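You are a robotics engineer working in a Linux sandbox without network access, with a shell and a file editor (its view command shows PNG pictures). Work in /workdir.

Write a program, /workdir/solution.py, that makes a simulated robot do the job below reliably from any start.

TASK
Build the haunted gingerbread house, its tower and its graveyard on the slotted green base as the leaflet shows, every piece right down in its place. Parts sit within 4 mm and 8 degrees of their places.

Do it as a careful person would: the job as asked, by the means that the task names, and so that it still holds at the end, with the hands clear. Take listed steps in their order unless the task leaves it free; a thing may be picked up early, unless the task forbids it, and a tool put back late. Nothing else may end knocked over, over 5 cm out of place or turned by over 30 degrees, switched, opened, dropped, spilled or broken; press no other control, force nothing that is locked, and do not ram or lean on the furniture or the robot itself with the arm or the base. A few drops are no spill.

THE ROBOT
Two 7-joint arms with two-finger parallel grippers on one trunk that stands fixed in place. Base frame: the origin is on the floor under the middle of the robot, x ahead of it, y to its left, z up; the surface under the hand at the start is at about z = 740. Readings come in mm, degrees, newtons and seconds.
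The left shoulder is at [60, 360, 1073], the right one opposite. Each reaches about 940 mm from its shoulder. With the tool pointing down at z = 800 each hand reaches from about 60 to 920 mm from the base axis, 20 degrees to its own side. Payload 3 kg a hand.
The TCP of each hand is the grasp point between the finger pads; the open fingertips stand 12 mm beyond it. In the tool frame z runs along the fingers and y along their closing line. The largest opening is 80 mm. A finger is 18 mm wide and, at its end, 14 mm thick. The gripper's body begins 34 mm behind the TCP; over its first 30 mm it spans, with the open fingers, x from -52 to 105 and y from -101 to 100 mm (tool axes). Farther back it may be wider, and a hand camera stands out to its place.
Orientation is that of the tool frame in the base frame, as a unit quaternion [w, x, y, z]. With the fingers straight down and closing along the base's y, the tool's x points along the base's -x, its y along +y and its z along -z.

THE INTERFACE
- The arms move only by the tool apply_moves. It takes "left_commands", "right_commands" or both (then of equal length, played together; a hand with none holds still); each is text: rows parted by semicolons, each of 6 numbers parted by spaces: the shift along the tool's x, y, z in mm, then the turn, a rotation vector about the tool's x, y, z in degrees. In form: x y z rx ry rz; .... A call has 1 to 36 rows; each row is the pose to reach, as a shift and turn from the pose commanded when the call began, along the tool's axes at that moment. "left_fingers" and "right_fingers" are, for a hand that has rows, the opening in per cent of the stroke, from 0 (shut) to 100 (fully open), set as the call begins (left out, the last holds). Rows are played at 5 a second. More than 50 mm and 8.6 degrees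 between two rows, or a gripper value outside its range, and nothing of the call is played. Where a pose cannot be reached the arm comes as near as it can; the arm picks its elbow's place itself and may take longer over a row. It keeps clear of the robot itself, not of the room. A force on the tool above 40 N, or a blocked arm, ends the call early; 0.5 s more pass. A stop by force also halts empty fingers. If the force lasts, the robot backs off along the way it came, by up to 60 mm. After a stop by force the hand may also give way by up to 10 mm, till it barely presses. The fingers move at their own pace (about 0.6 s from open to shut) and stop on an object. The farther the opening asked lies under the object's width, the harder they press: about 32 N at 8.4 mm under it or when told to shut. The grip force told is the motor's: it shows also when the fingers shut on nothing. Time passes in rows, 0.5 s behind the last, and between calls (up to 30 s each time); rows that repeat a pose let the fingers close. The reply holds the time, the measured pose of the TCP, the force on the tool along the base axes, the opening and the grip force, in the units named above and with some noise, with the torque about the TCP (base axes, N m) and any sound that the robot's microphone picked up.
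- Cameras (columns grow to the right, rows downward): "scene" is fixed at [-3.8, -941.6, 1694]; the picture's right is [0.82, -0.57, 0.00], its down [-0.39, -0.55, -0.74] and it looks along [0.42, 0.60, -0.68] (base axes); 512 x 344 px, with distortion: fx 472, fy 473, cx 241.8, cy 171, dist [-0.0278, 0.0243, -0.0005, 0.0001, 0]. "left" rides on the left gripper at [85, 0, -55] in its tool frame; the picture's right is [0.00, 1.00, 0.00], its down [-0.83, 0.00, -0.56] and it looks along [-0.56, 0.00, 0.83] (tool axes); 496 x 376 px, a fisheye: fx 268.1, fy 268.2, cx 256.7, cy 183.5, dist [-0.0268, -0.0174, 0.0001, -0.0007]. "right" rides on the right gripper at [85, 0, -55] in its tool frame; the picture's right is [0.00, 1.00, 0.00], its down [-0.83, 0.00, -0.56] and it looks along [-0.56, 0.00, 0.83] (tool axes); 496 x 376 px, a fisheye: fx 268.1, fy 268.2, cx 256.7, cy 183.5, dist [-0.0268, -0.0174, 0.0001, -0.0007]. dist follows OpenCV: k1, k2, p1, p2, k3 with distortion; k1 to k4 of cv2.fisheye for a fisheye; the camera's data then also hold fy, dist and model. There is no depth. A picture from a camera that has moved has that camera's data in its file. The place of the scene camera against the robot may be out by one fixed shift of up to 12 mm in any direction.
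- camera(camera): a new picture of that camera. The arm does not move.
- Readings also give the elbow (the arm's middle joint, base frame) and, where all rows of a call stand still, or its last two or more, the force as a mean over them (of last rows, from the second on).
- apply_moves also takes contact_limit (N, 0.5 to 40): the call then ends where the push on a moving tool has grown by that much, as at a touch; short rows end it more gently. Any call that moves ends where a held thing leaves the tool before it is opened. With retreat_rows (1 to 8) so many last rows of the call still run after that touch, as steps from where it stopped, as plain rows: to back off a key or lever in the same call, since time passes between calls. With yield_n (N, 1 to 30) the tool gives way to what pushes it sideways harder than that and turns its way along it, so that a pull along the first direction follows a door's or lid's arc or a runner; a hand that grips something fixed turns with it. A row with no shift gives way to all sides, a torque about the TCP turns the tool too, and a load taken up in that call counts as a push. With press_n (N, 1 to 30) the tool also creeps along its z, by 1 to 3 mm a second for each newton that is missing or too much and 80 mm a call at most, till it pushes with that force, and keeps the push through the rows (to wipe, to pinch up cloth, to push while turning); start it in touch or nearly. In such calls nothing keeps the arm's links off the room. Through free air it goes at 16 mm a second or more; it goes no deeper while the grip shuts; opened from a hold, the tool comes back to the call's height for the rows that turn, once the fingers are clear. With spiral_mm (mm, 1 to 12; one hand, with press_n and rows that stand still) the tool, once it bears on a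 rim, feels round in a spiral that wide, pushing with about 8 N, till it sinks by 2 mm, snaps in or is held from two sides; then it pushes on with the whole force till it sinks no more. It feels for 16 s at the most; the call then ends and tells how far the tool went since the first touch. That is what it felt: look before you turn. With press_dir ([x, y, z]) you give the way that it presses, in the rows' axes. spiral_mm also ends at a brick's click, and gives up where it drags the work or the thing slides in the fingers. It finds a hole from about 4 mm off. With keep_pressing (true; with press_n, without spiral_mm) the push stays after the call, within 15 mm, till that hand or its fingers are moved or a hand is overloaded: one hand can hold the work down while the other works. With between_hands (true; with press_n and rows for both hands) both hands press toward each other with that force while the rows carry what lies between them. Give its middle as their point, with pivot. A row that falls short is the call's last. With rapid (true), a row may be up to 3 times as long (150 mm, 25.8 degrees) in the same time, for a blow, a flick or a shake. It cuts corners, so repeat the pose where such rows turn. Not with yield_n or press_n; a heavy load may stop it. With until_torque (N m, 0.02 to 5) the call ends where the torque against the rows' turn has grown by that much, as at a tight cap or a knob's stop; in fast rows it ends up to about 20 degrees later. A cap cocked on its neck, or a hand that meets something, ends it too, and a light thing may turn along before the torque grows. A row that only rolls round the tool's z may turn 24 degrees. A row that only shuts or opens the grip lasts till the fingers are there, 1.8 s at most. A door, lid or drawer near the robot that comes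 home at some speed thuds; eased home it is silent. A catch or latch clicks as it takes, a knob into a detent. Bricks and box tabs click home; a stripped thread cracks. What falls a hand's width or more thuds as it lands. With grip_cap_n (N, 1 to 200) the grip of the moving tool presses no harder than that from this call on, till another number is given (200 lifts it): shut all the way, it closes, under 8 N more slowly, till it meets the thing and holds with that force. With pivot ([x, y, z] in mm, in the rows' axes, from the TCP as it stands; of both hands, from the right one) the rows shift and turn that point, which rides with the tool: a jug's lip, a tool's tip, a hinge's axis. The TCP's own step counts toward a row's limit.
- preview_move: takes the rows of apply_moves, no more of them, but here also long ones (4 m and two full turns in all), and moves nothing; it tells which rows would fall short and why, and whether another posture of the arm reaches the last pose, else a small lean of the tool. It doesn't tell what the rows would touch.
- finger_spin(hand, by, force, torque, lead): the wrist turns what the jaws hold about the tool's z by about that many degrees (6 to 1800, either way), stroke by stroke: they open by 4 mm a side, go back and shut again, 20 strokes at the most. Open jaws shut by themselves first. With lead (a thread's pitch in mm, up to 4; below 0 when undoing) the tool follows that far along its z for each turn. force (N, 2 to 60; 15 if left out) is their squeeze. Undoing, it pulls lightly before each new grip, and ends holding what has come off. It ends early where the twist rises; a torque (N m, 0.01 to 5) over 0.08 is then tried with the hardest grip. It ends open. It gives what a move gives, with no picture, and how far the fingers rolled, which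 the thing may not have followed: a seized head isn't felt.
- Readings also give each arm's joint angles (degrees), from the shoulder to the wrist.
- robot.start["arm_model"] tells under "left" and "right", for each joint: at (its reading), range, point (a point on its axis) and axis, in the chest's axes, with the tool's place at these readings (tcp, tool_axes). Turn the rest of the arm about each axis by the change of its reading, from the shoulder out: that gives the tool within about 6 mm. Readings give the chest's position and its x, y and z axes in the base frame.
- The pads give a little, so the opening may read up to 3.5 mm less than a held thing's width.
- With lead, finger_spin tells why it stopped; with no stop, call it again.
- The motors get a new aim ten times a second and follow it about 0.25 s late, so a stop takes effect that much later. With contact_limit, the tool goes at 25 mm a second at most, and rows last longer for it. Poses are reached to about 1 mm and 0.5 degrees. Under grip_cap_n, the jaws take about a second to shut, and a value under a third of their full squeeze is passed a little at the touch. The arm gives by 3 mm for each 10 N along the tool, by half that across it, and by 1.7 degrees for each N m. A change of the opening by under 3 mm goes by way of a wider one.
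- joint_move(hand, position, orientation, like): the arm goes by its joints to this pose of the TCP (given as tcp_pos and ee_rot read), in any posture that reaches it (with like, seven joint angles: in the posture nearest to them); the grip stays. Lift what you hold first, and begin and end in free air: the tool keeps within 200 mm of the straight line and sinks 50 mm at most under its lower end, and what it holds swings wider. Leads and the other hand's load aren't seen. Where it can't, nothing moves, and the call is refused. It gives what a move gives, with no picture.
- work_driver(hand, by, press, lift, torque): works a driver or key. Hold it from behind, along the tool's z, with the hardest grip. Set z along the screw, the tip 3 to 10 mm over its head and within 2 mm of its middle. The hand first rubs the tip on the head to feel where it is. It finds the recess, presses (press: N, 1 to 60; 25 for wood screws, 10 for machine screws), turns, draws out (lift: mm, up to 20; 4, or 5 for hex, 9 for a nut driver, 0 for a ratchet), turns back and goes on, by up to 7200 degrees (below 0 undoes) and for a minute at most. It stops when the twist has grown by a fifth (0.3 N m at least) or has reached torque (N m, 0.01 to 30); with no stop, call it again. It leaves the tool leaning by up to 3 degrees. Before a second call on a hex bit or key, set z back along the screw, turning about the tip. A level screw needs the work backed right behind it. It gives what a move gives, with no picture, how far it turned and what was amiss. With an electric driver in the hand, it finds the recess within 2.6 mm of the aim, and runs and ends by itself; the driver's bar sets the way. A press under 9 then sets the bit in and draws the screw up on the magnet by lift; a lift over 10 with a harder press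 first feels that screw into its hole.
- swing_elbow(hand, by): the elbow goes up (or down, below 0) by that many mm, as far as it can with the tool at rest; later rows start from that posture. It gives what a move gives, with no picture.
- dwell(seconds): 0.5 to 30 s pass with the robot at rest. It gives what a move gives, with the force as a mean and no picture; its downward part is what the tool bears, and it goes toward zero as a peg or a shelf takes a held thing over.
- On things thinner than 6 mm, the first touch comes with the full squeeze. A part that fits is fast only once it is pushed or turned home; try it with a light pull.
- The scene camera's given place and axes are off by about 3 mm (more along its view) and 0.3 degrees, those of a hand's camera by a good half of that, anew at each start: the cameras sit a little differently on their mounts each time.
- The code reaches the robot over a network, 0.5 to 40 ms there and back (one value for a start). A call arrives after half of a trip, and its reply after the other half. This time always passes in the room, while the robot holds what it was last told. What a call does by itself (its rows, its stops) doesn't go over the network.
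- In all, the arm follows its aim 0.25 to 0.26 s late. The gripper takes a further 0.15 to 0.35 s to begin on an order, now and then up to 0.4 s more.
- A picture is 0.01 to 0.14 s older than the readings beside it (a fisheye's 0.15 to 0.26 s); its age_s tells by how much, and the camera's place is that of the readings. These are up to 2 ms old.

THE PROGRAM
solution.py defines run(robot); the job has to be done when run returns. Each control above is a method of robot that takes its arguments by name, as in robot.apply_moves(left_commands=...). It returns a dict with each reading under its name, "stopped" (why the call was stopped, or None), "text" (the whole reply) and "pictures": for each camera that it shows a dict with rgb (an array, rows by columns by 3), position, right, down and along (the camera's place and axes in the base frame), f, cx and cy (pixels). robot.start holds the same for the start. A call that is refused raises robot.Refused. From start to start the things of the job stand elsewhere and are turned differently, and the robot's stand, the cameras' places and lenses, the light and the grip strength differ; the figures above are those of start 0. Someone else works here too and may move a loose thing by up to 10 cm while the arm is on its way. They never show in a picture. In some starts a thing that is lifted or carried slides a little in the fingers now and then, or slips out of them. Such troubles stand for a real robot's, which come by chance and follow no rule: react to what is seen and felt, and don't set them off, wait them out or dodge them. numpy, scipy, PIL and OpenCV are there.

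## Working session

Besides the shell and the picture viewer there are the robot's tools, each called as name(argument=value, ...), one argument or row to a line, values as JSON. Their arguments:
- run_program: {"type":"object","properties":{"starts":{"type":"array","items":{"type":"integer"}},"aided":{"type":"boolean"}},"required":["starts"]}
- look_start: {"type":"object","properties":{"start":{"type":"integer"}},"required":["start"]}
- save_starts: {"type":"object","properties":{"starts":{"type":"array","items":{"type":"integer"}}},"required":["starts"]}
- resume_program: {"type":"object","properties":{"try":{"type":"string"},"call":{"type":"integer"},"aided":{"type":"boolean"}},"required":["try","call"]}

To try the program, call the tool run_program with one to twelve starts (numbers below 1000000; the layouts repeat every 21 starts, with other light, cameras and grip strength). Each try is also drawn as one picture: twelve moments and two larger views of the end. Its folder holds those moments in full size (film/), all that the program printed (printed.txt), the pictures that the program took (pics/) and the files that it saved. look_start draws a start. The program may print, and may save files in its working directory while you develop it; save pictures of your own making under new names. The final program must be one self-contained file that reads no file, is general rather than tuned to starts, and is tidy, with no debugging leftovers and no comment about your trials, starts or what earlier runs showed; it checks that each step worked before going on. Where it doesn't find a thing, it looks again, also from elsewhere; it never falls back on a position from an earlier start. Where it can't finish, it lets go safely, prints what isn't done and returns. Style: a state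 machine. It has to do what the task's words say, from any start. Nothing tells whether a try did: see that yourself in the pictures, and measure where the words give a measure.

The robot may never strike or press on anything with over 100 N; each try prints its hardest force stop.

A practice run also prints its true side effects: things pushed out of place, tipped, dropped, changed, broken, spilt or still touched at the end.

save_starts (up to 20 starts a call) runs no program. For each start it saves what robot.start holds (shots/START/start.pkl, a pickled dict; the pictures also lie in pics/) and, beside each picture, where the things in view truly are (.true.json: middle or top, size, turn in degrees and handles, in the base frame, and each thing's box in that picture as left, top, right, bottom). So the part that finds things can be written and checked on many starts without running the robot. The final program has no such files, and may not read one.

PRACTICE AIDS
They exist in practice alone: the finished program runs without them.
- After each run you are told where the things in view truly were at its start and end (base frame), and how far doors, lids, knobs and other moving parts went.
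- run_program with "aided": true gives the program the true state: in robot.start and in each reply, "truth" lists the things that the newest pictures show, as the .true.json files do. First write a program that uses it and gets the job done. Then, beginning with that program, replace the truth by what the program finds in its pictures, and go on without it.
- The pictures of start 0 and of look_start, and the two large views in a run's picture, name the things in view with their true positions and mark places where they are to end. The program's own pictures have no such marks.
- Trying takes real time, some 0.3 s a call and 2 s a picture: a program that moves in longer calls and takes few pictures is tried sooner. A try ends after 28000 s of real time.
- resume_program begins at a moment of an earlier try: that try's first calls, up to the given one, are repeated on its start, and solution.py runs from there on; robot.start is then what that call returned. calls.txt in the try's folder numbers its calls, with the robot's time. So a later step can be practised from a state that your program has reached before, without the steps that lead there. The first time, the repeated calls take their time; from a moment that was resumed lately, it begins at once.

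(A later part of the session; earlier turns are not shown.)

```bash
cd /workdir; cat dev/src/50_body.py dev/src/70_search.py
```

```text
# ----------------------------------------------------------------------------------------------
# Moving the arms
# ----------------------------------------------------------------------------------------------

class Setback(Exception):
    """A step did not go as meant."""


ROW_SHIFT, ROW_TURN, CALL_ROWS = 45.0, 8.0, 36
JOINT_WEIGHTS = np.array([1.6, 1.4, 1.0, 1.0, 0.6, 0.6, 0.35])
DETOURS = np.array([(-back, 0, up) for back in (0, 50, 130, 250) for up in (0, 30, 70, 120, 180, 260)][1:], float)


def between(start, goal, step=ROW_SHIFT):
    """Poses on the straight way from start to goal, a row apart; the last is the goal."""
    distance, angle = apart(start, goal)
    shares = np.linspace(0, 1, 1 + max(1, int(np.ceil(max(distance / step, angle / ROW_TURN)))))[1:]
    spin = rotation_vector(start[:3, :3].T @ goal[:3, :3])
    return [shift(*(share * (goal - start)[:3, 3])) @ start @ turn(*(share * spin)) for share in shares]


def as_rows(start, poses):
    steps = inverse(start) @ np.array(poses)
    rows = np.hstack([steps[:, :3, 3], rotation_vector(steps[:, :3, :3])])
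    return "; ".join(" ".join(f"{value:.3f}" for value in row) for row in rows)


class Body:
    """The robot with its newest readings, and what each hand holds (a part and its pose in the tool)."""

    def __init__(self, robot, world):
        self.robot, self.world, self.reading = robot, world, robot.start
        chest = pose_of(robot.start["chest position"], np.array(robot.start["chest axes"]).T)
        self.arms = {hand: Arm(robot.start["arm_model"][hand], chest) for hand in HANDS}
        self.loads = {hand: None for hand in HANDS}

    def tool(self, hand):
        w, x, y, z = self.reading[f"{hand}_ee_rot"]
        return pose_of(self.reading[f"{hand}_tcp_pos"], Rotation.from_quat([x, y, z, w]).as_matrix())

    def joints(self, hand):
        return self.arms[hand].solve(self.tool(hand)[None], np.array([self.reading[f"{hand}_joint angles"]]))[0][0]

    def gap(self, hand):
        return self.reading[f"{hand}_finger_gap"]

    def force(self, hand):
        return np.array(self.reading[f"{hand}_contact_force"])

    def balls(self, hand):
        """Balls that cover this arm, its hand and its load as they stand."""
        balls = self.arms[hand].all_balls(self.joints(hand)[None])[0]
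        if self.loads[hand]:
            part, in_tool = self.loads[hand]
            balls = np.vstack([balls, [*carry(self.tool(hand) @ in_tool, part.shape.middle), part.shape.radius]])
        return balls

    def terrain(self, *but):
        return Terrain(self.world.seen(*but, *(load[0] for load in self.loads.values() if load)))

    def play(self, hand, poses, opening=None, **options):
        """Takes the tool through these poses. Returns why it was stopped, if it was."""
        poses = list(poses)
        while poses:
            start = self.tool(hand)
            turns = np.linalg.norm(rotation_vector(start[:3, :3].T @ np.array(poses)[:CALL_ROWS - 1, :3, :3]), axis=1)
            count = max(1, (np.maximum.accumulate(turns) < 150).sum())
            call, poses = between(start, poses[0])[:-1][:1] + poses[:count], poses[count:]
            orders = {f"{hand}_commands": as_rows(start, call), **options}
            if opening is not None:
                orders[f"{hand}_fingers"], opening = float(np.clip(100 * opening / STROKE, 0, 100)), None
            self.reading = self.robot.apply_moves(**orders)
            if self.reading["stopped"]:
                return self.reading["stopped"]
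            if apart(self.tool(hand), call[-1])[0] > 25:
                return "the arm fell short"
        return None

    def slide(self, hand, goal, step=ROW_SHIFT, **options):
        """A straight move."""
        return self.play(hand, between(self.tool(hand), goal, step), **options)

    def settle(self, hand, goal, within):
        """Small moves until the tool reads as being at the goal."""
        for _ in range(3):
            distance, angle = apart(self.tool(hand), goal)
            if distance < within and angle < 2 * within:
                break
            self.slide(hand, goal, 15)

    def fingers(self, hand, opening):
        self.play(hand, [self.tool(hand)], opening)

    def room_along(self, hand, postures, terrain, others, gap):
        """The room around the arm, its hand and its load at each posture."""
        arm = self.arms[hand]
        tools, balls = arm.forward(postures)[0], arm.all_balls(postures)
        rooms = [terrain.finger_room(tools, gap), terrain.arm_room(tools, arm.balls(postures)) + 2,
                 ball_gap(balls, others) - 10, ball_gap(balls[:, -len(HAND_BALLS):], arm.trunk) - 10]
        if self.loads[hand]:
            part, in_tool = self.loads[hand]
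            rooms.append(terrain.room(carry(tools @ in_tool, part.shape.skin[::2])))
        return np.min(rooms, axis=0)

    def route(self, hand, goal, terrain, gap):
        """Legs of close postures that lead to the goal posture through free air; None if there are none."""
        arm, others = self.arms[hand], self.balls(OTHER[hand])
        ends = np.array([self.joints(hand), goal])
        end_tools = arm.forward(ends)[0]
        end_rooms = self.room_along(hand, ends, terrain, others, gap)
        nodes = [ends, [arm.home, np.r_[arm.home[:6], ends[0, 6]], np.r_[arm.home[:6], ends[1, 6]]]]
        for joints, tool in zip(ends, end_tools):
            postures, strain = arm.solve(np.array([shift(*way) @ tool for way in DETOURS]), np.tile(joints, (len(DETOURS), 1)))
            nodes.append(postures[np.isfinite(strain)])
        nodes = np.concatenate(nodes)

        def is_free(postures):
            away = np.linalg.norm(arm.forward(postures)[0][:, None, :3, 3] - end_tools[:, :3, 3], axis=2)
            wanted = np.minimum(14, (np.minimum(end_rooms, 6) - 1.5 + 0.08 * np.maximum(0, away - 50)).min(1))
            return self.room_along(hand, postures, terrain, others, gap) >= wanted

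        def leg(a, b):
            return np.linspace(nodes[a], nodes[b], 2 + int(np.linalg.norm((nodes[a] - nodes[b]) * JOINT_WEIGHTS) / 1.5))

        nodes = nodes[is_free(nodes) | (np.arange(len(nodes)) < 2)]
        lengths = 8 + np.linalg.norm((nodes[:, None] - nodes) * JOINT_WEIGHTS, axis=2)
        checked = set()
        for _ in range(400):
            before = dijkstra(lengths, indices=1, return_predecessors=True)[1]
            if before[0] < 0:
                return None
            path = [0]
            while path[-1] != 1:
                path.append(before[path[-1]])
            for a, b in zip(path, path[1:]):
                if (a, b) not in checked and not is_free(leg(a, b)).all():
                    lengths[a, b] = lengths[b, a] = 0
                    break
                checked.add((a, b))
            else:
                return [leg(a, b) for a, b in zip(path, path[1:])]
        return None

    def travel(self, hand, goal, opening=None):
        """Takes the arm to this posture through free air, moving the other arm away if need be."""
        terrain, gap = self.terrain(), max(self.gap(hand), opening or 0)
        crowded = ball_gap(self.arms[hand].all_balls(goal[None]), self.balls(OTHER[hand]))[0] < 20
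        legs = None if crowded else self.route(hand, goal, terrain, gap)
        if legs is None and not self.is_parked(OTHER[hand]) and goal is not self.arms[hand].home:
            self.park(OTHER[hand])
            legs = self.route(hand, goal, terrain, gap)
        if legs is None:
            raise Setback(f"no free way for the {hand} arm")
        poses = [self.tool(hand)]
        for leg in legs:
            tools = self.arms[hand].forward(leg)[0]
            for tool, beyond in zip(tools, tools[1:]):
                distance, angle = apart(poses[-1], beyond)
                if distance > ROW_SHIFT or angle > ROW_TURN:
                    poses += between(poses[-1], tool)
            poses += between(poses[-1], tools[-1]) + [tools[-1]]
        stopped = self.play(hand, poses[1:-1], opening)
        if stopped:
            raise Setback(f"the {hand} arm was stopped on its way: {stopped}")

    def is_parked(self, hand):
        return np.linalg.norm(self.tool(hand)[:3, 3] - self.arms[hand].forward(self.arms[hand].home[None])[0][0, :3, 3]) < 30

    def park(self, hand):
        if not self.is_parked(hand):
            self.travel(hand, self.arms[hand].home)


# ----------------------------------------------------------------------------------------------
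# Finding things in the pictures
# ----------------------------------------------------------------------------------------------

MAP_STEP = 4.0
MAP = np.stack(np.meshgrid(np.arange(250, 1200, MAP_STEP), np.arange(-800, 700, MAP_STEP), [0], indexing="ij"), -1)[:, :, 0]
NEIGHBOURS = np.array(list(product((0, -1, 1), repeat=3)), float)


@cache
def telling_spots(shape, count):
    """Spots of equal area, spread over the shape's telling faces."""
    spots = shape.spots
    if shape.radius > 100:
        spots = spots[(spots["colour"] != PALE) & (spots["normal"] @ (0, -0.3, 1) > 0.5)]
    total = np.cumsum(spots["area"])
    spots = spots[np.searchsorted(total, (np.arange(count) + 0.5) / count * total[-1])]
    spots["area"] = total[-1] / count
    return spots


def moved(poses, pivot, steps):
    """Each pose after each step (x, y, heading), the turn being about the pivot in its own frame."""
    pivots = carry(poses, pivot[None])[:, None, 0]
    turns = Rotation.from_rotvec(np.outer(steps[:, 2], UP), degrees=True).as_matrix()
    result = np.tile(np.eye(4), (len(poses), len(steps), 1, 1))
    result[..., :3, :3] = turns @ poses[:, None, :3, :3]
    result[..., :3, 3] = pivots + steps * (1, 1, 0) - result[..., :3, :3] @ pivot
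    return result


def turned_by_marks(views, kind, pose, others):
    """The pose turned about the part's own axis so that its marks lie where the views show them,
    and how well they then show (above zero: they are there)."""
    if kind.marks is None:
        return pose, 0.0
    angles = np.arange(0, 360 / kind.faces, 3) if kind.faces < kind.sides else [0]
    poses = pose @ np.array([turn(z=angle) for angle in angles])
    shown, seen = mark_shares(views, kind, poses, others)
    return poses[shown.argmax()], shown.max() / (seen[shown.argmax()] + 0.5)


@dataclass
class Sighting:
    pose: np.ndarray
    seated: bool
    verdict: Verdict
    fill: float
    marked: float = 0.0

    @property
    def worth(self):
        worth = self.verdict.edges + 0.4 * (self.fill - self.verdict.around) + 0.5 * self.marked + 0.08 * self.seated
        return worth * self.verdict.seen / (self.verdict.seen + 50)


class Search:
    """The search for one thing: first for patches of its colours that nothing known explains, then
    for the poses that cover most of such a patch, which are then fitted and judged by their edges."""

    def __init__(self, views, world, thing):
        self.views, self.world, self.thing, self.shape = views, world, thing, thing.shape
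        self.others = world.seen(thing)
        self.spots = telling_spots(self.shape, 200 if self.shape.radius > 100 else 70)
        self.pivot = self.spots["at"].mean(0)
        self.size = np.sqrt(np.mean(dot(self.spots["at"] - self.pivot, self.spots["at"] - self.pivot)))
        explained = [other for other in self.others if other is not world.bench and not (other is world.base and thing.kind)]
        screens = screens_of(explained) + ([(PATH, world.base.pose)] if thing.kind and not thing.seated else [])
        self.fields = [view.field * view.bare(screens) for view in views]
        self.clues = [{colour: (self.chance(view, colour) - 0.35) * field for colour in np.unique(self.spots["colour"])}
                      for view, field in zip(views, self.fields)]

    def chance(self, view, colour):
        if colour not in (PALE, STONE):
            return view.chances[colour]
        return view.chances[colour] * np.maximum(view.relief, 1 - view.bare(screens_of([self.world.bench])))

    def resting(self, poses):
        """The poses at the height at which the thing would rest."""
        if self.thing.kind:
            return self.world.laid_down(self.shape, poses)
        poses[..., 2, 3] = self.thing.level
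        return poses

    def seeds(self, count):
        """The middles of the likeliest patches on a map of the table."""
        points = MAP.copy()
        if self.thing.kind:
            points[..., 2] = self.world.floor(points) + 0.9 * self.size
        else:
            points[..., 2] = self.thing.level + self.pivot[2]
        colours = [colour for colour in self.clues[0] if (self.spots["colour"] == colour).mean() > 0.15]
        sums = np.zeros((1 + len(colours), *MAP.shape[:2]), np.float32)
        for view, field, clues in zip(self.views, self.fields, self.clues):
            pixels, pictures = view.pixels(points), [field] + [np.abs(clues[colour] + 0.35 * field) for colour in colours]
            sums += view.scale(points) * np.array([sample(picture, pixels) for picture in pictures])
        shares = [cv2.GaussianBlur((total / (sums[0] + 0.5)) ** 1.5, (0, 0), 0.4 * self.size / MAP_STEP) for total in sums[1:]]
        share = np.prod(shares, axis=0) ** (1 / len(shares))
        if self.thing.kind:
            ways = np.rint(circle(1.5 * self.shape.radius / MAP_STEP, 16)[:8]).astype(int)
            share -= 0.8 * np.max([np.minimum(np.roll(share, way, (0, 1)), np.roll(share, -way, (0, 1))) for way in ways], axis=0)
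        found = []
        while len(found) < count and share.max() > 0.05:
            cell = np.unravel_index(share.argmax(), share.shape)
            found.append(points[cell])
            share[np.linalg.norm(points - points[cell], axis=-1) < 1.5 * self.size] = 0
        return found

    def cover(self, poses, chosen):
        """For each pose, the clues that the thing would cover in the chosen views, and its area there."""
        at, normals = carry(poses, self.spots["at"]), self.spots["normal"] @ np.swapaxes(poses[..., :3, :3], -1, -2)
        total, area = np.zeros((2, *poses.shape[:-2]))
        for number in chosen:
            view, sight = self.views[number], self.views[number].eye - at
            pixels = view.pixels(at)
            sizes = np.maximum(0, np.einsum("...i,...i", sight, normals)) * np.einsum("...i,...i", sight, sight) ** -1.5
            for colour, clue in self.clues[number].items():
                which = self.spots["colour"] == colour
                total += dot(sample(clue, pixels[..., which, :]), sizes[..., which])
            area += dot(sample(self.fields[number], pixels), sizes)
        return total, area

    def best_views(self, place, count=5):
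        """The numbers of the views that show most of what is at this place."""
        points = place + self.size * np.vstack([np.zeros(3), np.eye(3), -np.eye(3)[:2]])
        worths = np.array([sample(field, view.pixels(points)).mean() * view.scale(place)
                           for view, field in zip(self.views, self.fields)])
        return [number for number in np.argsort(-worths)[:count] if worths[number] > 0.15]

    def stands(self):
        """The ways in which the thing may stand or lie, by its tilt. The bench and the leaflet face the robot."""
        kind = self.thing.kind
        if kind:
            spans = [(tilt, 0, 360 if tilt % 180 else 360 / kind.sides) for tilt in kind.rests]
        else:
            spans = [(0, 0, 360) if self.thing is self.world.base else (0, -130, -49)]
        return [np.array([turn(z=heading) @ turn(x=tilt) for heading in np.arange(*span, 20)]) for tilt, *span in spans]

    def rough_poses(self, seed, stands, chosen):
        """The poses near the seed that cover most, each unlike the others."""
        poses, step = shift(*seed) @ stands @ shift(*-self.pivot), 0.45 * self.size
        steps = np.array([(x, y, 0) for x, y in product(range(-2, 3), repeat=2)], float)
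        for keep, share in ((6, 1), (4, 0.5), (3, 0.25), (3, 0.12)):
            trials = self.resting(moved(poses, self.pivot, steps * (step, step, 20) * share))
            totals = self.cover(trials, chosen)[0]
            ranked, poses, steps = trials[np.arange(len(trials)), totals.argmax(1)][np.argsort(-totals.max(1))], [], NEIGHBOURS
            for pose in ranked:
                if len(poses) < keep and all(apart(pose, other)[1] > 35 for other in poses):
                    poses.append(pose)
            poses = np.array(poses)
        return poses

    def sighting(self, pose, seated, chosen):
        """The pose fitted to the chosen views, and what they say of it."""
        views, kind = [self.views[number] for number in chosen], self.thing.kind
        if not kind:
            guess, reaches = level_guess(self.thing, pose), (16, 10, 6, 3, 2)
        elif seated:
            guess, reaches = level_guess(self.thing, pose, 1.0, 0.3, 0.5, 1.0 if kind.sides == 2 else 10), (3, 2)
        elif kind.peg and angle_between(pose[:3, 2], UP) < 3:
            guess, reaches = level_guess(self.thing, pose, 8, 0.4, 0.3, 20), (5, 3.5, 2.5, 2)
        else:
            guess, reaches = level_guess(self.thing, pose, 8, 2, 4, 20), (5, 3.5, 2.5, 2)
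        fit(views, [guess], self.others, reaches)
        total, area = self.cover(guess.pose, chosen)
        pose, marked = turned_by_marks(views, kind, guess.pose, self.others) if kind else (guess.pose, 0.0)
        return Sighting(pose, seated, judge(views, self.shape, pose, self.others), total / (0.65 * area + 1e-12), marked)

    def sightings(self, seed):
        chosen = self.best_views(seed, 5 if self.thing.kind else 8)
        if not chosen:
            return []
        trials = [(pose, False) for stands in self.stands() for pose in self.rough_poses(seed, stands, chosen)]
        if self.thing.kind:
            sockets = map(self.world.goal, self.world.sockets(self.thing))
            trials += [(pose, True) for pose in sockets if np.linalg.norm((pose[:3, 3] - seed)[:2]) < 25]
        return [self.sighting(pose, seated, chosen) for pose, seated in trials]

    def best(self, seeds):
        return max((found for seed in seeds for found in self.sightings(seed)), key=lambda found: found.worth, default=None)
```

```bash
cd /workdir; cat dev/src/60_view.py
```

```text
# ----------------------------------------------------------------------------------------------
# Pictures
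# ----------------------------------------------------------------------------------------------

# Each colour in a balanced picture, as (red less green, blue less green, log of brightness):
# its middle, the way in which shade spreads it, and its width across that way.
PALETTE = {
    PALE: ((0.17, -0.16, 0.10), (-0.02, 0.00, 0.20), 0.030),
    BLUE: ((-0.10, 0.05, 0.02), (-0.01, 0.01, 0.10), 0.019),
    WOOD: ((0.43, -0.35, 0.01), (-0.03, 0.00, 0.10), 0.030),
    GREEN: ((-0.09, -0.37, -0.24), (0.01, 0.02, 0.10), 0.035),
    BISCUIT: ((0.76, -0.46, -0.56), (-0.18, 0.08, 0.30), 0.090),
    PURPLE: ((0.51, 0.40, -0.34), (-0.01, -0.08, 0.13), 0.081),
    ORANGE: ((0.95, -0.62, -0.25), (-0.05, 0.05, 0.25), 0.090),
    BRICK: ((0.77, -0.19, -0.96), (-0.20, 0.02, 0.28), 0.146),
    STONE: ((0.33, -0.26, -0.19), (-0.06, 0.03, 0.24), 0.073),
    LIQUORICE: ((0.49, -0.22, -1.15), (-0.17, 0.04, 0.44), 0.103),
    YELLOW: ((0.42, -0.95, -0.30), (0.00, 0.05, 0.30), 0.080),
    BLACK: ((0.08, -0.08, -1.60), (0.00, 0.00, 0.40), 0.100),
}
# How far a pixel that looks like one colour (column) still speaks for another (row).
KINSHIP = np.eye(len(PALETTE), dtype=np.float32)
KINSHIP[PALE, STONE] = KINSHIP[STONE, PALE] = KINSHIP[BISCUIT, YELLOW] = 1.0
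KINSHIP[BISCUIT, [ORANGE, BRICK]] = KINSHIP[[ORANGE, BRICK], BISCUIT] = KINSHIP[LIQUORICE, [BRICK, BLACK]] = 0.6
# The logs of red and of blue over green for the table, the mat, the racks and the base.
BACKDROP = np.array([(0.16, -0.18), (-0.10, 0.05), (0.37, -0.45), (-0.08, -0.40)])


@lru_cache(maxsize=32)
def gripper_shape(gap):
    """The fingers at this gap and the hand's body, for telling what they hide."""
    low, high = gripper_boxes(gap)
    return Shape([block(*zip(a, b), PALE, 100) for a, b in zip(low - 1, high + 1)][:2 * len(FINGER) + 4])


def colour_features(rgb):
    level = rgb.mean(-1) + 8
    return np.stack([(rgb[..., 0] - rgb[..., 1]) / level, (rgb[..., 2] - rgb[..., 1]) / level, np.log(level)], -1)


def sample(image, pixels):
    """The image's values at these places (any array of column and row)."""
    flat = pixels.reshape(-1, 2).astype(np.float32)
    flat = np.pad(flat, ((0, -len(flat) % 256 + 256), (0, 0))).reshape(-1, 256, 2)
    values = cv2.remap(image, flat, None, cv2.INTER_LINEAR, borderMode=cv2.BORDER_REPLICATE)
    return values.reshape(-1, *image.shape[2:])[:pixels.size // 2].reshape(pixels.shape[:-1] + image.shape[2:])


class Camera:
    """What has been learnt of a hand's camera: its true pose in the one given, and its colour cast."""

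    def __init__(self):
        self.mount, self.tints = np.eye(4), np.zeros((200, 200), np.float32)

    def learn_tints(self, rgb):
        logs = np.log(rgb[:250:3, ::3][rgb[:250:3, ::3, 1] > 50] + 4)
        self.tints += np.histogram2d(logs[:, 0] - logs[:, 1], logs[:, 2] - logs[:, 1], 200, [(-1.005, 0.995)] * 2)[0]

    def gains(self):
        """The gains of red, green and blue that bring the backdrop to its usual colours."""
        density = cv2.GaussianBlur(self.tints, (0, 0), 2.5) ** 0.25
        match = sum(density[x - 25:x + 26, y - 25:y + 26] for x, y in np.rint(100 + 100 * BACKDROP).astype(int))
        red, blue = (np.array(np.unravel_index(match.argmax(), match.shape)) - 25) / 100
        return np.exp([-red, 0, -blue]).astype(np.float32)


class View:
    """A hand camera's picture, with the grippers (shape and pose) as they stood."""

    def __init__(self, picture, camera, grippers):
        self.camera, self.grippers = camera, grippers
        axes = Rotation.from_matrix(np.array([picture["right"], picture["down"], picture["along"]]).T)
        self.given = pose_of(picture["position"], axes.as_matrix())
        self.focal, self.centre = np.array([picture["f"], picture["fy"]]), np.array([picture["cx"], picture["cy"]])
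        self.bend = np.r_[np.array(picture["dist"])[::-1], 1.0]
        self.rgb = cv2.GaussianBlur(np.asarray(picture["rgb"], np.float32), (0, 0), 0.6)
        camera.learn_tints(self.rgb)

    @property
    def pose(self):
        return self.given @ self.camera.mount

    @property
    def eye(self):
        return self.pose[:3, 3]

    @cached_property
    def features(self):
        features = colour_features(self.rgb * self.camera.gains())
        near = [np.linalg.norm(features[..., :2] - PALETTE[colour][0][:2], axis=-1) < 0.08 for colour in (BLUE, GREEN)]
        levels = np.concatenate([features[..., 2][mask] - PALETTE[colour][0][2] for mask, colour in zip(near, (BLUE, GREEN))])
        features[..., 2] -= np.median(levels) if len(levels) > 2000 else np.percentile(features[..., 2], 75)
        return features

    @cached_property
    def chances(self):
        """For each colour, a picture of how likely each pixel is to show it; black means a small dark spot,
        yellow a hue that is yellower than biscuit."""
        odds = np.zeros((len(PALETTE), *self.rgb.shape[:2]), np.float32)
        for colour, (middle, streak, width) in PALETTE.items():
            whiten = np.linalg.inv(np.linalg.cholesky(np.outer(streak, streak) + np.diag([width, width, 0.12]) ** 2))
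            off = cv2.transform(self.features, np.column_stack([whiten, -whiten @ middle]))
            odds[colour] = np.linalg.det(whiten) / (1 + np.einsum("ijk,ijk->ij", off, off) / 7) ** 5
        chances = np.tensordot(KINSHIP, odds, 1) / (odds.sum(0) + 0.3)
        dip = cv2.morphologyEx(np.log(self.rgb[..., 0] + 8), cv2.MORPH_BLACKHAT, np.ones((11, 11)))
        redness, blueness = self.features[..., 0], self.features[..., 1]
        chances[BLACK] = dip / (dip + 0.2)
        chances[YELLOW] = np.clip((-blueness / np.maximum(redness - blueness, 0.9) - 0.4) / 0.2, 0, 1)
        return chances

    @cached_property
    def relief(self):
        """How much each pixel's brightness stands out from that of the pale ones around it, from 0 to 1."""
        level = np.clip(100 * self.features[..., 2] + 170, 0, 255)
        size = round(55 * self.focal[0] / np.clip(self.eye[2] - TABLE_Z, 110, 400)) | 1
        neutral = 255 * (np.indices(level.shape).sum(0) % 2)
        excess = level - cv2.medianBlur(np.where(self.chances[PALE] > 0.6, level, neutral).astype(np.uint8), size) - 0.5
        return cv2.morphologyEx(np.clip(np.maximum(excess, -0.5 * excess) / 7 - 0.4, 0, 1), cv2.MORPH_CLOSE, np.ones((5, 5)))

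    def chance(self, colours, pixels):
        """How likely each place in the picture (the first axis goes with the colours) shows its colour."""
        found = np.zeros(pixels.shape[:-1], np.float32)
        for colour in np.unique(colours):
            found[colours == colour] = sample(self.chances[colour], pixels[colours == colour])
        return found

    def pixels(self, points):
        pose = self.pose
        x, y, z = pose[:3, :3].T @ (points - pose[:3, 3]).reshape(-1, 3).T
        off_axis = np.sqrt(x * x + y * y) + 1e-9
        angle = np.minimum(np.arctan2(off_axis, z), 1.4)
        bent = angle * np.polyval(self.bend, angle * angle) / off_axis
        pixels = [x * bent * self.focal[0] + self.centre[0], y * bent * self.focal[1] + self.centre[1]]
        return np.stack(pixels, 1).reshape(*points.shape[:-1], 2)

    def scale(self, points):
        """Pixels to a millimetre at these points."""
        return self.focal[0] / np.linalg.norm(points - self.eye, axis=-1)

    def rays(self, pixels):
        flat = (pixels - self.centre) / self.focal
        angle = bent = np.maximum(np.linalg.norm(flat, axis=-1, keepdims=True), 1e-9)
        for _ in range(5):
            angle = np.minimum(bent / np.polyval(self.bend, angle ** 2), 1.4)
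        return np.concatenate([flat / bent * np.sin(angle), np.cos(angle)], -1) @ self.pose[:3, :3].T

    def bare(self, screens):
        """A picture that is one where the view shows none of these screens (shape and pose)."""
        height, width = self.rgb.shape[:2]
        pixels = np.stack(np.meshgrid(np.arange(1.5, width, 4), np.arange(1.5, height, 4)), -1)
        free = in_sight(self.eye, self.eye + 3000 * self.rays(pixels.reshape(-1, 2)), screens).reshape(pixels.shape[:2])
        return cv2.erode(cv2.resize(free.astype(np.float32), (width, height)), np.ones((3, 3)))

    @cached_property
    def field(self):
        """A picture that is one where the view is good and shows no gripper."""
        inside = np.zeros(self.rgb.shape[:2], np.float32)
        cv2.circle(inside, np.rint(self.centre).astype(int), round(0.92 * self.focal[0]), 1, -1)
        return np.pad((inside * self.bare(self.grippers))[2:-2, 2:-2], 2)

    def sees(self, points, things):
        """Which points lie in the picture, with no gripper and none of these things before them."""
        pixels = self.pixels(points)
        seen = ((pixels > 3) & (pixels < np.array(self.rgb.shape[1::-1]) - 4)).all(1)
        seen &= np.linalg.norm((pixels - self.centre) / self.focal, axis=1) < 0.92
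        seen[seen] = in_sight(self.eye, points[seen], self.grippers + screens_of(things))
        return seen


def screens_of(things):
    return [(thing.shape, thing.pose) for thing in things]


def in_sight(eye, points, screens):
    """Which points the eye sees past these screens (shape and pose)."""
    seen = np.ones(len(points), bool)
    if len(points):
        rays, reach = unit(points - eye), np.linalg.norm(points - eye, axis=1)
        for shape, pose in screens:
            way = carry(pose, shape.middle) - eye
            if ((rays @ way) ** 2).max() > way @ way - shape.radius ** 2:
                seen &= shape.entry(pose, eye, rays) > reach - 1.5
    return seen


# ----------------------------------------------------------------------------------------------
# Fitting the models to the pictures
# ----------------------------------------------------------------------------------------------

MOUNT_SPREAD = np.array([2, 2, 2.5, 0.2, 0.2, 0.2])


def twisted(twist):
    return shift(*twist[:3]) @ turn(*twist[3:])


@dataclass
class Guess:
    """A pose for a thing. It may differ from the first one by a twist (mm and degrees, in the frame
    given) of about this spread."""
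    thing: Thing
    first: np.ndarray
    frame: np.ndarray
    spread: tuple
    twist: np.ndarray = field(default_factory=lambda: np.zeros(6))

    @property
    def pose(self):
        return self.frame @ twisted(self.twist) @ inverse(self.frame) @ self.first


def level_guess(thing, pose, across=20.0, up=0.01, tilt=0.001, heading=30.0):
    return Guess(thing, pose, shift(*carry(pose, thing.shape.middle)), (across, across, up, tilt, tilt, heading))


@dataclass
class Matches:
    """Edge points of a model, each with the picture's edge nearby: how far outward that lies (pixels),
    how clear it is (0 to 1), how a move of the point shows across the edge, the point's length, and
    the chance that its colour goes on beyond it."""
    at: np.ndarray
    offset: np.ndarray
    clarity: np.ndarray
    slope: np.ndarray
    length: np.ndarray
    beyond: np.ndarray


def visible_outline(view, shape, pose, others):
    """The outline's points that the view sees, their pixels, and the outward ways in the picture."""
    edges = shape.outline(pose, view.eye)
    margin = edges["inward"] * (1.5 / view.scale(edges["at"]))[:, None]
    edges = edges[view.sees(np.concatenate([edges["at"] + margin, edges["at"] - margin]), others).reshape(2, -1).all(0)]
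    pixels, ahead, inside = view.pixels(edges["at"] + np.array([0 * edges["along"], edges["along"], edges["inward"]]))
    outward = unit((ahead - pixels)[:, ::-1] * (1, -1))
    return edges, pixels, -outward * np.sign(dot(outward, inside - pixels))[:, None]


def match_edges(view, shape, pose, others, reach):
    """Searches across the model's outline, up to reach (mm), for the picture's edges."""
    edges, pixels, outward = visible_outline(view, shape, pose, others)
    scale, rows = view.scale(edges["at"]), np.arange(len(edges))
    reach = np.clip(reach * scale, 1.6, 16)
    steps = np.arange(-4 - 2 * np.ceil(reach.max(initial=0)), 5 + 2 * np.ceil(reach.max(initial=0))) / 2
    line = pixels[:, None] + steps[:, None] * outward[:, None]
    rgb = sum(sample(view.rgb, line + side * (outward[:, ::-1] * (1, -1))[:, None]) for side in (-1, 0, 1)) / 3
    rise = np.linalg.norm(rgb[:, 2:] - rgb[:, :-2], axis=2)
    contrast = rise[:, 3:-3] / (rgb[:, 4:-4].mean(2) + 30)
    before, peak, after = rise[:, 2:-4], rise[:, 3:-3], rise[:, 4:-2]
    chance = view.chance(edges["colour"], line)
    inside, outside = np.maximum(chance[:, :-8], chance[:, 2:-6]), chance[:, 8:]
    clarity = contrast / (contrast + 0.06) * (0.3 + 0.7 * inside) * (1 - 0.6 * outside) * ((peak >= before) & (peak > after))
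    away = np.abs(steps[4:-4]) / reach[:, None]
    best = (clarity * np.where(away <= 1, 1 - 0.4 * away ** 2, 0)).argmax(1)
    before, peak, after = before[rows, best], peak[rows, best], after[rows, best]
    offset = steps[4:-4][best] + 0.25 * (after - before) / np.maximum(2 * peak - before - after, 1e-6)
    slope = np.stack([dot(view.pixels(edges["at"] + 0.1 * axis) - pixels, outward) / 0.1 for axis in np.eye(3)], 1)
    clarity = clarity[rows, best] * (away[rows, best] <= 1)
    beyond = chance[:, -1] * ~np.isin(edges["colour"], (PALE, STONE))
    return Matches(edges["at"], np.where(clarity > 0, offset, 0), clarity, slope, edges["length"] * scale, beyond)


def twist_rates(frame, matches):
    """How the matched points move across their edges, for each part of a twist in this frame."""
    slope, arm = matches.slope @ frame[:3, :3], (matches.at - frame[:3, 3]) @ frame[:3, :3]
    return np.hstack([slope, np.radians(np.cross(arm, slope))])


def fit(views, guesses, things, reaches, cameras=()):
    """Moves the guesses, and the mounts of the cameras named, until the models' outlines lie on the
    pictures' edges. The things may hide them. Returns the spread that is left of each twist."""
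    prior = np.concatenate([guess.spread for guess in guesses] + [MOUNT_SPREAD] * len(cameras)) ** -2.0
    for reach in reaches:
        rates, offsets, weights, limits = [], [], [], []
        for view, (number, guess) in product(views, enumerate(guesses)):
            found = match_edges(view, guess.thing.shape, guess.pose, [t for t in things if t is not guess.thing], reach)
            rate, scale = np.zeros((len(found.at), len(prior) // 6, 6)), view.scale(found.at)
            rate[:, number] = twist_rates(guess.frame @ shift(*guess.twist[:3]), found)
            if view.camera in cameras:
                rate[:, len(guesses) + cameras.index(view.camera)] = -twist_rates(view.pose, found)
            rates.append(rate.reshape(-1, len(prior)))
            offsets.append(found.offset)
            weights.append(found.clarity ** 2 * found.length / 6 / (0.3 ** 2 + (0.25 * scale) ** 2))
            limits.append(np.maximum(0.5, 0.3 * reach * scale))
        rates, offsets, weights, limits = map(np.concatenate, (rates, offsets, weights, limits))
        twists = np.concatenate([guess.twist for guess in guesses] + [
            np.r_[camera.mount[:3, 3], rotation_vector(camera.mount[:3, :3])] for camera in cameras])
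        step = np.zeros(len(prior))
        for slack in (3, 1.7, 1, 1):
            trust = weights / (1 + ((offsets - rates @ step) / (slack * limits)) ** 2) ** 2
            stiffness = rates.T @ (rates * trust[:, None]) + np.diag(prior)
            step = np.linalg.solve(stiffness, rates.T @ (trust * offsets) - prior * twists)
        twists = (twists + step).reshape(-1, 6)
        for guess, twist in zip(guesses, twists):
            guess.twist = twist
        for camera, twist in zip(cameras, twists[len(guesses):]):
            camera.mount = twisted(twist)
    return np.sqrt(np.diag(np.linalg.inv(stiffness))).reshape(-1, 6)


def facing_spots(view, shape, pose):
    """The spots on the shape's faces that are turned to the view: places, colours, areas in pixels."""
    at, normals = carry(pose, shape.spots["at"]), shape.spots["normal"] @ pose[:3, :3].T
    facing = dot(unit(view.eye - at), normals)
    keep = facing > 0.15
    return at[keep], shape.spots["colour"][keep], (shape.spots["area"] * facing * view.scale(at) ** 2)[keep]


@dataclass
class Verdict:
    """How well pictures bear out a pose: the shares of the outline that lie on clear edges and of the
    faces that have their colour, the share of the surroundings that have it too, and the length
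    of outline seen (pixels)."""
    edges: float
    inside: float
    around: float
    seen: float


def judge(views, shape, pose, others):
    sums = np.zeros(4)
    for view in views:
        found = match_edges(view, shape, pose, others, 1.5)
        at, colours, areas = facing_spots(view, shape, pose)
        areas = areas * view.sees(at, others)
        close = 1 / (1 + (found.offset / np.maximum(0.8, 0.7 * view.scale(found.at))) ** 4)
        sums += (found.length @ (np.minimum(1, found.clarity / 0.45) * close),
                 found.length.sum() * (areas @ view.chance(colours, view.pixels(at))) / max(areas.sum(), 1e-6),
                 found.length @ found.beyond, found.length.sum())
    return Verdict(*(sums[:3] / max(sums[3], 1e-6)), sums[3])


def mark_shares(views, kind, poses, others):
    """For each of these poses of the same form, how much more than half the marks' colour shows at
    the marks that the views would see, and how much of a mark they would see at all."""
    at, normals = carry(poses, kind.marks["at"]), kind.marks["normal"] @ np.swapaxes(poses[..., :3, :3], -1, -2)
    shown, seen = np.zeros((2, len(poses)))
    for view in views:
        weights = np.clip(3 * dot(unit(view.eye - at), normals) - 0.5, 0, 1) * view.scale(at)
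        weights *= view.sees(at.reshape(-1, 3), others).reshape(weights.shape)
        shown += dot(weights, sample(view.chances[kind.marks["colour"][0]], view.pixels(at)) - 0.25)
        seen += weights.sum(1)
    return shown, seen
```

```bash
cd /workdir; cat dev/tw.py dev/data.py dev/s3.py dev/x2.py dev/s1.py dev/feas.py dev/sheet.py
```

```text
import sys,pickle,json,time; sys.path.insert(0,'/workdir/dev')
from sol import *
from lay import things
NAMES={'slotted garden base':'base','biscuit tree':'tree','chocolate roof':'roof','wide tower drum':'wide drum','slim tower drum':'slim drum','meringue ghost':'ghost'}
def start(s): return pickle.load(open(f'/workdir/shots/{s}/start.pkl','rb'))
def arms(st):
    chest=pose_of(st['chest position'],np.array(st['chest axes']).T)
    return {h:Arm(st['arm_model'][h],chest) for h in HANDS}
def true_world(s):
    w=World(); T=things(s); free=list(w.parts)
    for t in T:
        n=NAMES.get(t['name'],t['name']); c=t['centre']
        if n=='base': w.base.pose=shift(c[0],c[1],BASE_Z)@turn(z=t['yaw']); continue
        if n=='door gable': w.bench.pose=shift(c[0]-10,c[1]-215,RACK_Z)@turn(z=-90)
        p=next(p for p in free if p.name==n); free.remove(p)
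        p.pose=shift(*c)@turn(z=t['yaw'])@turn(x=t['tilt'] if t['tilt']>20 else 0)@shift(*-p.shape.middle)
        p.seated=any(n==r[0] for r in RACK_SLOTS)
        if p.seated: p.pose[2,3]=RACK_Z
    return w
from tw import *
import glob
def pic(f):
    p=json.load(open(f.replace('.png','.json'))); p['rgb']=cv2.imread(f)[...,::-1].copy(); return p
def survey(s):
    d=glob.glob(f'/workdir/runs/01[23]_start{s}')[0]
    cams={h:Camera() for h in HANDS}; V=[]
    for f in sorted(glob.glob(d+'/pics/*.png')):
        if 'scene' in f: continue
        h=f.split('_')[-1][:-4]; p=pic(f)
        T=pose_of(p['position'],np.array([p['right'],p['down'],p['along']]).T)@inverse(LENS)
        v=View(p,cams[h],[(gripper_shape(80),T)]); v.file=f; v.hand=h; V.append(v)
    return V
def labels(v,w,step=2):
    "solid colour id per pixel, thing index"
    g=np.stack(np.meshgrid(np.arange(0,496,step),np.arange(0,376,step)),-1); rays=v.rays(g.reshape(-1,2).astype(float))
    depth=np.where(rays[:,2]<0,(TABLE_Z-v.eye[2])/np.minimum(rays[:,2],-1e-6),np.inf)
    P=carry(inverse(w.bench.pose),v.eye+rays*np.minimum(depth,5000)[:,None]); lab=np.where((np.abs(P[:,0])<520)&(P[:,1]>-195)&(P[:,1]<185),PALE,-1)
    for t in w.seen():
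        e,r=carry(inverse(t.pose),v.eye),rays@t.pose[:3,:3]
        near=np.nonzero(np.linalg.norm(np.cross(r,t.shape.middle-e),axis=1)<t.shape.radius)[0]
        if not len(near): continue
        for so in t.shape.solids:
            d=so.entry(e,r[near]); m=d<depth[near]; depth[near[m]]=d[m]; lab[near[m]]=so.colour if not getattr(t,'skip',0) else -1
    for sh,T in v.grippers: lab[sh.entry(T,v.eye,rays)<depth]=-1
    lab[np.linalg.norm(g.reshape(-1,2)-v.centre,axis=1)>245]=-1
    return lab.reshape(g.shape[:2])

def rays(v,pixels):
    flat=(pixels-v.centre)/v.focal; angle=bent=np.maximum(np.linalg.norm(flat,axis=-1,keepdims=True),1e-9)
    for _ in range(8): angle=np.minimum(bent/np.polyval(v.bend,angle**2),1.4)
    return np.concatenate([flat/bent*np.sin(angle),np.cos(angle)],-1)@v.pose[:3,:3].T
View.rays=rays
COL=np.array([(100,100,100),(80,140,255),(230,190,120),(0,160,0),(130,60,0),(160,0,200),(255,120,0),(220,0,0),(0,70,70),(70,0,40),(255,255,0),(0,0,60)],np.float32)
def classes(v): return np.einsum('cij,ck->ijk',v.chances,COL).clip(0,255).astype(np.uint8)
def overlay(v,things,k=1,box=None,others=None):
    im=(255*(v.rgb/255)**.75).astype(np.uint8); x0,y0,x1,y1=box or (0,0,496,376)
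    im=cv2.warpAffine(im,np.array([[k,0,-k*x0],[0,k,-k*y0]],float),(int(k*(x1-x0)),int(k*(y1-y0))),flags=cv2.INTER_CUBIC)
    for t in things:
        e,px,o=visible_outline(v,t.shape,t.pose,[a for a in (others or things) if a is not t])
        for p in px: cv2.circle(im,(int(round((p[0]-x0)*k*8)),int(round((p[1]-y0)*k*8))),5 if k<2 else 8,(0,255,255),-1,cv2.LINE_AA,3)
    return im[::-1,::-1]
def crop(v,t,things,n=200,m=1.25):
    c=v.pixels(t.middle); r=t.shape.radius*v.scale(t.middle)*m
    return cv2.resize(overlay(v,[t],n/2/r,(c[0]-r,c[1]-r,c[0]+r,c[1]+r),things),(n,n))
def grid(ims,cols,out='/workdir/dev/a.png'):
    ims=list(ims)
    while len(ims)%cols: ims.append(0*ims[0])
    cv2.imwrite(out,np.vstack([np.hstack(ims[i:i+cols]) for i in range(0,len(ims),cols)])[...,::-1])
def text(im,t):
    im=np.ascontiguousarray(im); cv2.putText(im,t,(3,13),0,.42,(255,255,0),1); return im
def load(d,sel=None):
    cams={h:Camera() for h in HANDS}; V=[]
    for f in sorted(glob.glob(d+'/pics/*.png')):
        if 'scene' in f: continue
        h=f.split('_')[-1][:-4]; p=pic(f)
        T=pose_of(p['position'],np.array([p['right'],p['down'],p['along']]).T)@inverse(LENS)
        v=View(p,cams[h],[(gripper_shape(80),T)]); v.file=f; v.hand=h; v.n=int(f.split('/')[-1][:3]); V.append(v)
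    return V
def staged(s):
    V=survey(s); w=World(); M,P=pickle.load(open(f'/tmp/w{s}.pkl','rb'))
    V[0].camera.mount,V[1].camera.mount=M
    for t,(p,se) in zip([w.base,w.bench,w.leaflet]+w.parts,P): t.pose,t.seated=p,se
    return V,w
def part(w,n): return next(p for p in w.parts if p.name==n)
def raw(v,c,r,n):
    c,r=v.pixels(c),r*v.scale(c); return cv2.resize(overlay(v,[],n/2/r,(c[0]-r,c[1]-r,c[0]+r,c[1]+r)),(n,n))
from data import *
LOOSE=['roof','spire','wide drum','slim drum','chimney','pumpkin','ghost']
def stage(s):
    V=survey(s); w=World(); cams=[V[0].camera,V[1].camera]
    S=Search(V,w,w.base); w.base.pose=S.best(S.seeds(1)).pose
    G=[level_guess(w.base,w.base.pose)]; fit(V,G,w.seen(),(5,3,2,1.5,1.5),cams); w.base.pose=G[0].pose
    for t in (w.bench,w.leaflet):
        S=Search(V,w,t); f=S.best(S.seeds(1 if t is w.bench else 3)); t.pose=f.pose; t.f=f
    free=list(w.parts)
    for n,x,y in RACK_SLOTS:
        p=next(p for p in free if p.name==n); free.remove(p); p.pose=w.bench.pose@shift(x,y); p.seated=True
    return V,w
if __name__=='__main__':
  ims=[]; R={}
  for s in range(int(sys.argv[1]),int(sys.argv[2])):
    t0=time.time(); V,w=stage(s); tw=true_world(s%21); out=[f"L{100*w.leaflet.f.worth:.0f}"]; t1=time.time()
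    for n in LOOSE:
        t=next(p for p in w.parts if p.name==n); tr=next(p for p in tw.parts if p.name==n)
        S=Search(V,w,t); F=sorted([f for sd in S.seeds(5 if n=='ghost' else 3) for f in S.sightings(sd)],key=lambda f:-f.worth)
        f=F[0]; t.pose=f.pose; t.seated=f.seated
        g=next((g for g in F if np.linalg.norm(carry(g.pose,t.shape.middle)-t.middle)>20),None)
        d=f"{np.linalg.norm(t.middle-tr.middle):.0f}" if tr.pose is not None else ''
        out.append(f"{n[:4]} {d} t{angle_between(t.pose[:3,2],UP):.0f}{'S' if f.seated else ''} w{100*f.worth:.0f}{'' if t.kind.marks is None else 'm%.0f'%(100*f.marked)}"+(f"/{100*g.worth:.0f}" if g else ''))
        v=V[(S.best_views(t.middle)+[0])[0]]; ims.append(text(crop(v,t,w.seen(),130),str(s)))
    print(s,f'{t1-t0:.0f}+{time.time()-t1:.0f}s',' | '.join(out),flush=True)
    pickle.dump(([v.camera.mount for v in V[:2]],[(t.pose,t.seated) for t in [w.base,w.bench,w.leaflet]+w.parts]),open(f'/tmp/w{s}.pkl','wb'))
  grid(ims,14,sys.argv[3])
import time,json,pickle
def run(robot):
    w=World(); b=Body(robot,w); t0=time.time(); log=[]
    T=robot.start['truth']; c=next(t for t in T if t['name']=='door gable')['centre']
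    bench=shift(c[0]-10,c[1]-215,RACK_Z)@turn(z=-90)
    for h,s in (('left',-1),('right',1)):
        for x,y,z,yaw in ((90,-130,255,-10),(420,-110,255,15),(300,20,255,0),(130,0,200,80),(-40,0,180,-50)):
            q,st=b.arms[h].solve((bench@shift(s*x,y,z)@turn(z=90+s*yaw)@DOWN)[None])
            if not np.isfinite(st[0]): print('skip',h,x); continue
            b.travel(h,q[0]); robot.camera(camera=h); log.append((h,b.tool(h),b.gap(h)))
        b.park(h)
    pickle.dump(log,open('log.pkl','wb'))
    print('total %.0f'%(time.time()-t0))
from data import *
# base and bench from the start pictures alone
def startviews(s):
    st=start(s); V=[]
    for h in HANDS:
        p=st['pictures'][h]; T=pose_of(p['position'],np.array([p['right'],p['down'],p['along']]).T)@inverse(LENS)
        V.append(View(p,Camera(),[(gripper_shape(80),T)]))
    return V
for s in range(int(sys.argv[1]),int(sys.argv[2])):
    V=startviews(s); tw=true_world(s); w=World(); out=[]
    for t,tr in ((w.base,tw.base),(w.bench,tw.bench),(w.leaflet,None)):
        t0=time.time(); S=Search(V,w,t); F=sorted([f for sd in S.seeds(1 if tr else 3) for f in S.sightings(sd)],key=lambda f:-f.worth)
        if not F: out.append('none'); continue
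        f=F[0]; t.pose=f.pose
        out.append(f"{np.round(apart(f.pose,tr.pose),1) if tr else np.r_[f.pose[:2,3],yaw_of(f.pose)].round()} e{f.verdict.edges:.2f}/{F[1].verdict.edges:.2f} f{f.fill:.2f} n{f.verdict.seen:.0f} {time.time()-t0:.1f}s")
    print(s,' | '.join(out))
from tw import *
if '-v' in sys.argv:
  for k in KINDS.values(): g=grasps_of(k); print(k.name,g.tools.shape[:2],sorted(set(g.widths.round(0))))
  print(len(FINGER_SKIN),len(PALM_SKIN),len(WRIST_SKIN))
for s in map(int,[a for a in sys.argv[1:] if a!='-v']):
    t0=time.time(); w=true_world(s); A=arms(start(s)); out=[]
    for pl in w.places:
        best=(np.inf,); k=KINDS[pl.kind]
        cands=[p for p in w.parts if p.name==pl.kind and not any(q.part is p for q in w.places)]
        goal=w.goal(pl); pk={h:np.inf for h in HANDS}; pt=dict(pk)
        T=Terrain(w.seen(*cands[:1]))
        put={h:stances(T,A[h],k,goal,True) for h in HANDS}
        for p in cands:
            if p.pose is None: continue
            T=Terrain(w.seen(p))
            for h in HANDS:
                get=stances(T,A[h],k,p.pose,p.seated); pk[h]=min(pk[h],get.pick_cost.min())
                L=leg_costs(get,put[h]); t,sd,n=np.unravel_index(L.argmin(),L.shape)
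                if L.min()<best[0]: best=(L.min(),h,p,grasps_of(k).widths[n],put[h].tools[(sd+t)%k.sides,n])
        p=best[2] if best[0]<np.inf else cands[0]
        p.pose=goal; pl.part=p; p.seated=True
        n=pl.kind[:4]; pt={h:put[h].put_cost.min() for h in HANDS}
        if best[0]<7: out.append(f"{n}:{best[1][0]}{best[0]:.0f}")
        elif pl.kind in('ghost','pumpkin'): out.append(f"{n}[{pt['left']:.0f} {pt['right']:.0f}]")
        else: out.append(f"**{n}{best[0]:.0f}(pk {pk['left']:.0f} {pk['right']:.0f} put {pt['left']:.0f} {pt['right']:.0f})")
    print(s,f'{time.time()-t0:.0f}s',' '.join(out),flush=True)
import cv2,glob,sys,numpy as np
def sheet(fs,cols=4,out='/workdir/dev/a.png',scale=1,gamma=.75,flip=True,crop=None):
    ims=[]
    for f in fs:
        im=cv2.imread(f)
        if crop: im=im[crop[1]:crop[3],crop[0]:crop[2]]
        if flip and 'scene' not in f: im=im[::-1,::-1]
        im=(255*(im/255.)**gamma).astype(np.uint8)
        im=cv2.resize(im,None,fx=scale,fy=scale,interpolation=cv2.INTER_CUBIC if scale>1 else cv2.INTER_AREA)
        if ims and im.shape!=ims[0].shape: im=cv2.resize(im,ims[0].shape[1::-1])
        cv2.putText(im,f.split('/')[-1][:-4],(4,14),0,.5,(0,255,255),1)
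        ims.append(im)
    while len(ims)%cols: ims.append(np.zeros_like(ims[0]))
    cv2.imwrite(out,np.vstack([np.hstack(ims[i:i+cols]) for i in range(0,len(ims),cols)]))
if __name__=='__main__':
    fs=sorted(glob.glob(sys.argv[1]+'/pics/*.png')); fs=[f for f in fs if '000_' not in f]
    a,b=int(sys.argv[2]),int(sys.argv[3])
    print(len(fs)); sheet(fs[a:b],int(sys.argv[4]) if len(sys.argv)>4 else 4,scale=float(sys.argv[5]) if len(sys.argv)>5 else 1)
```

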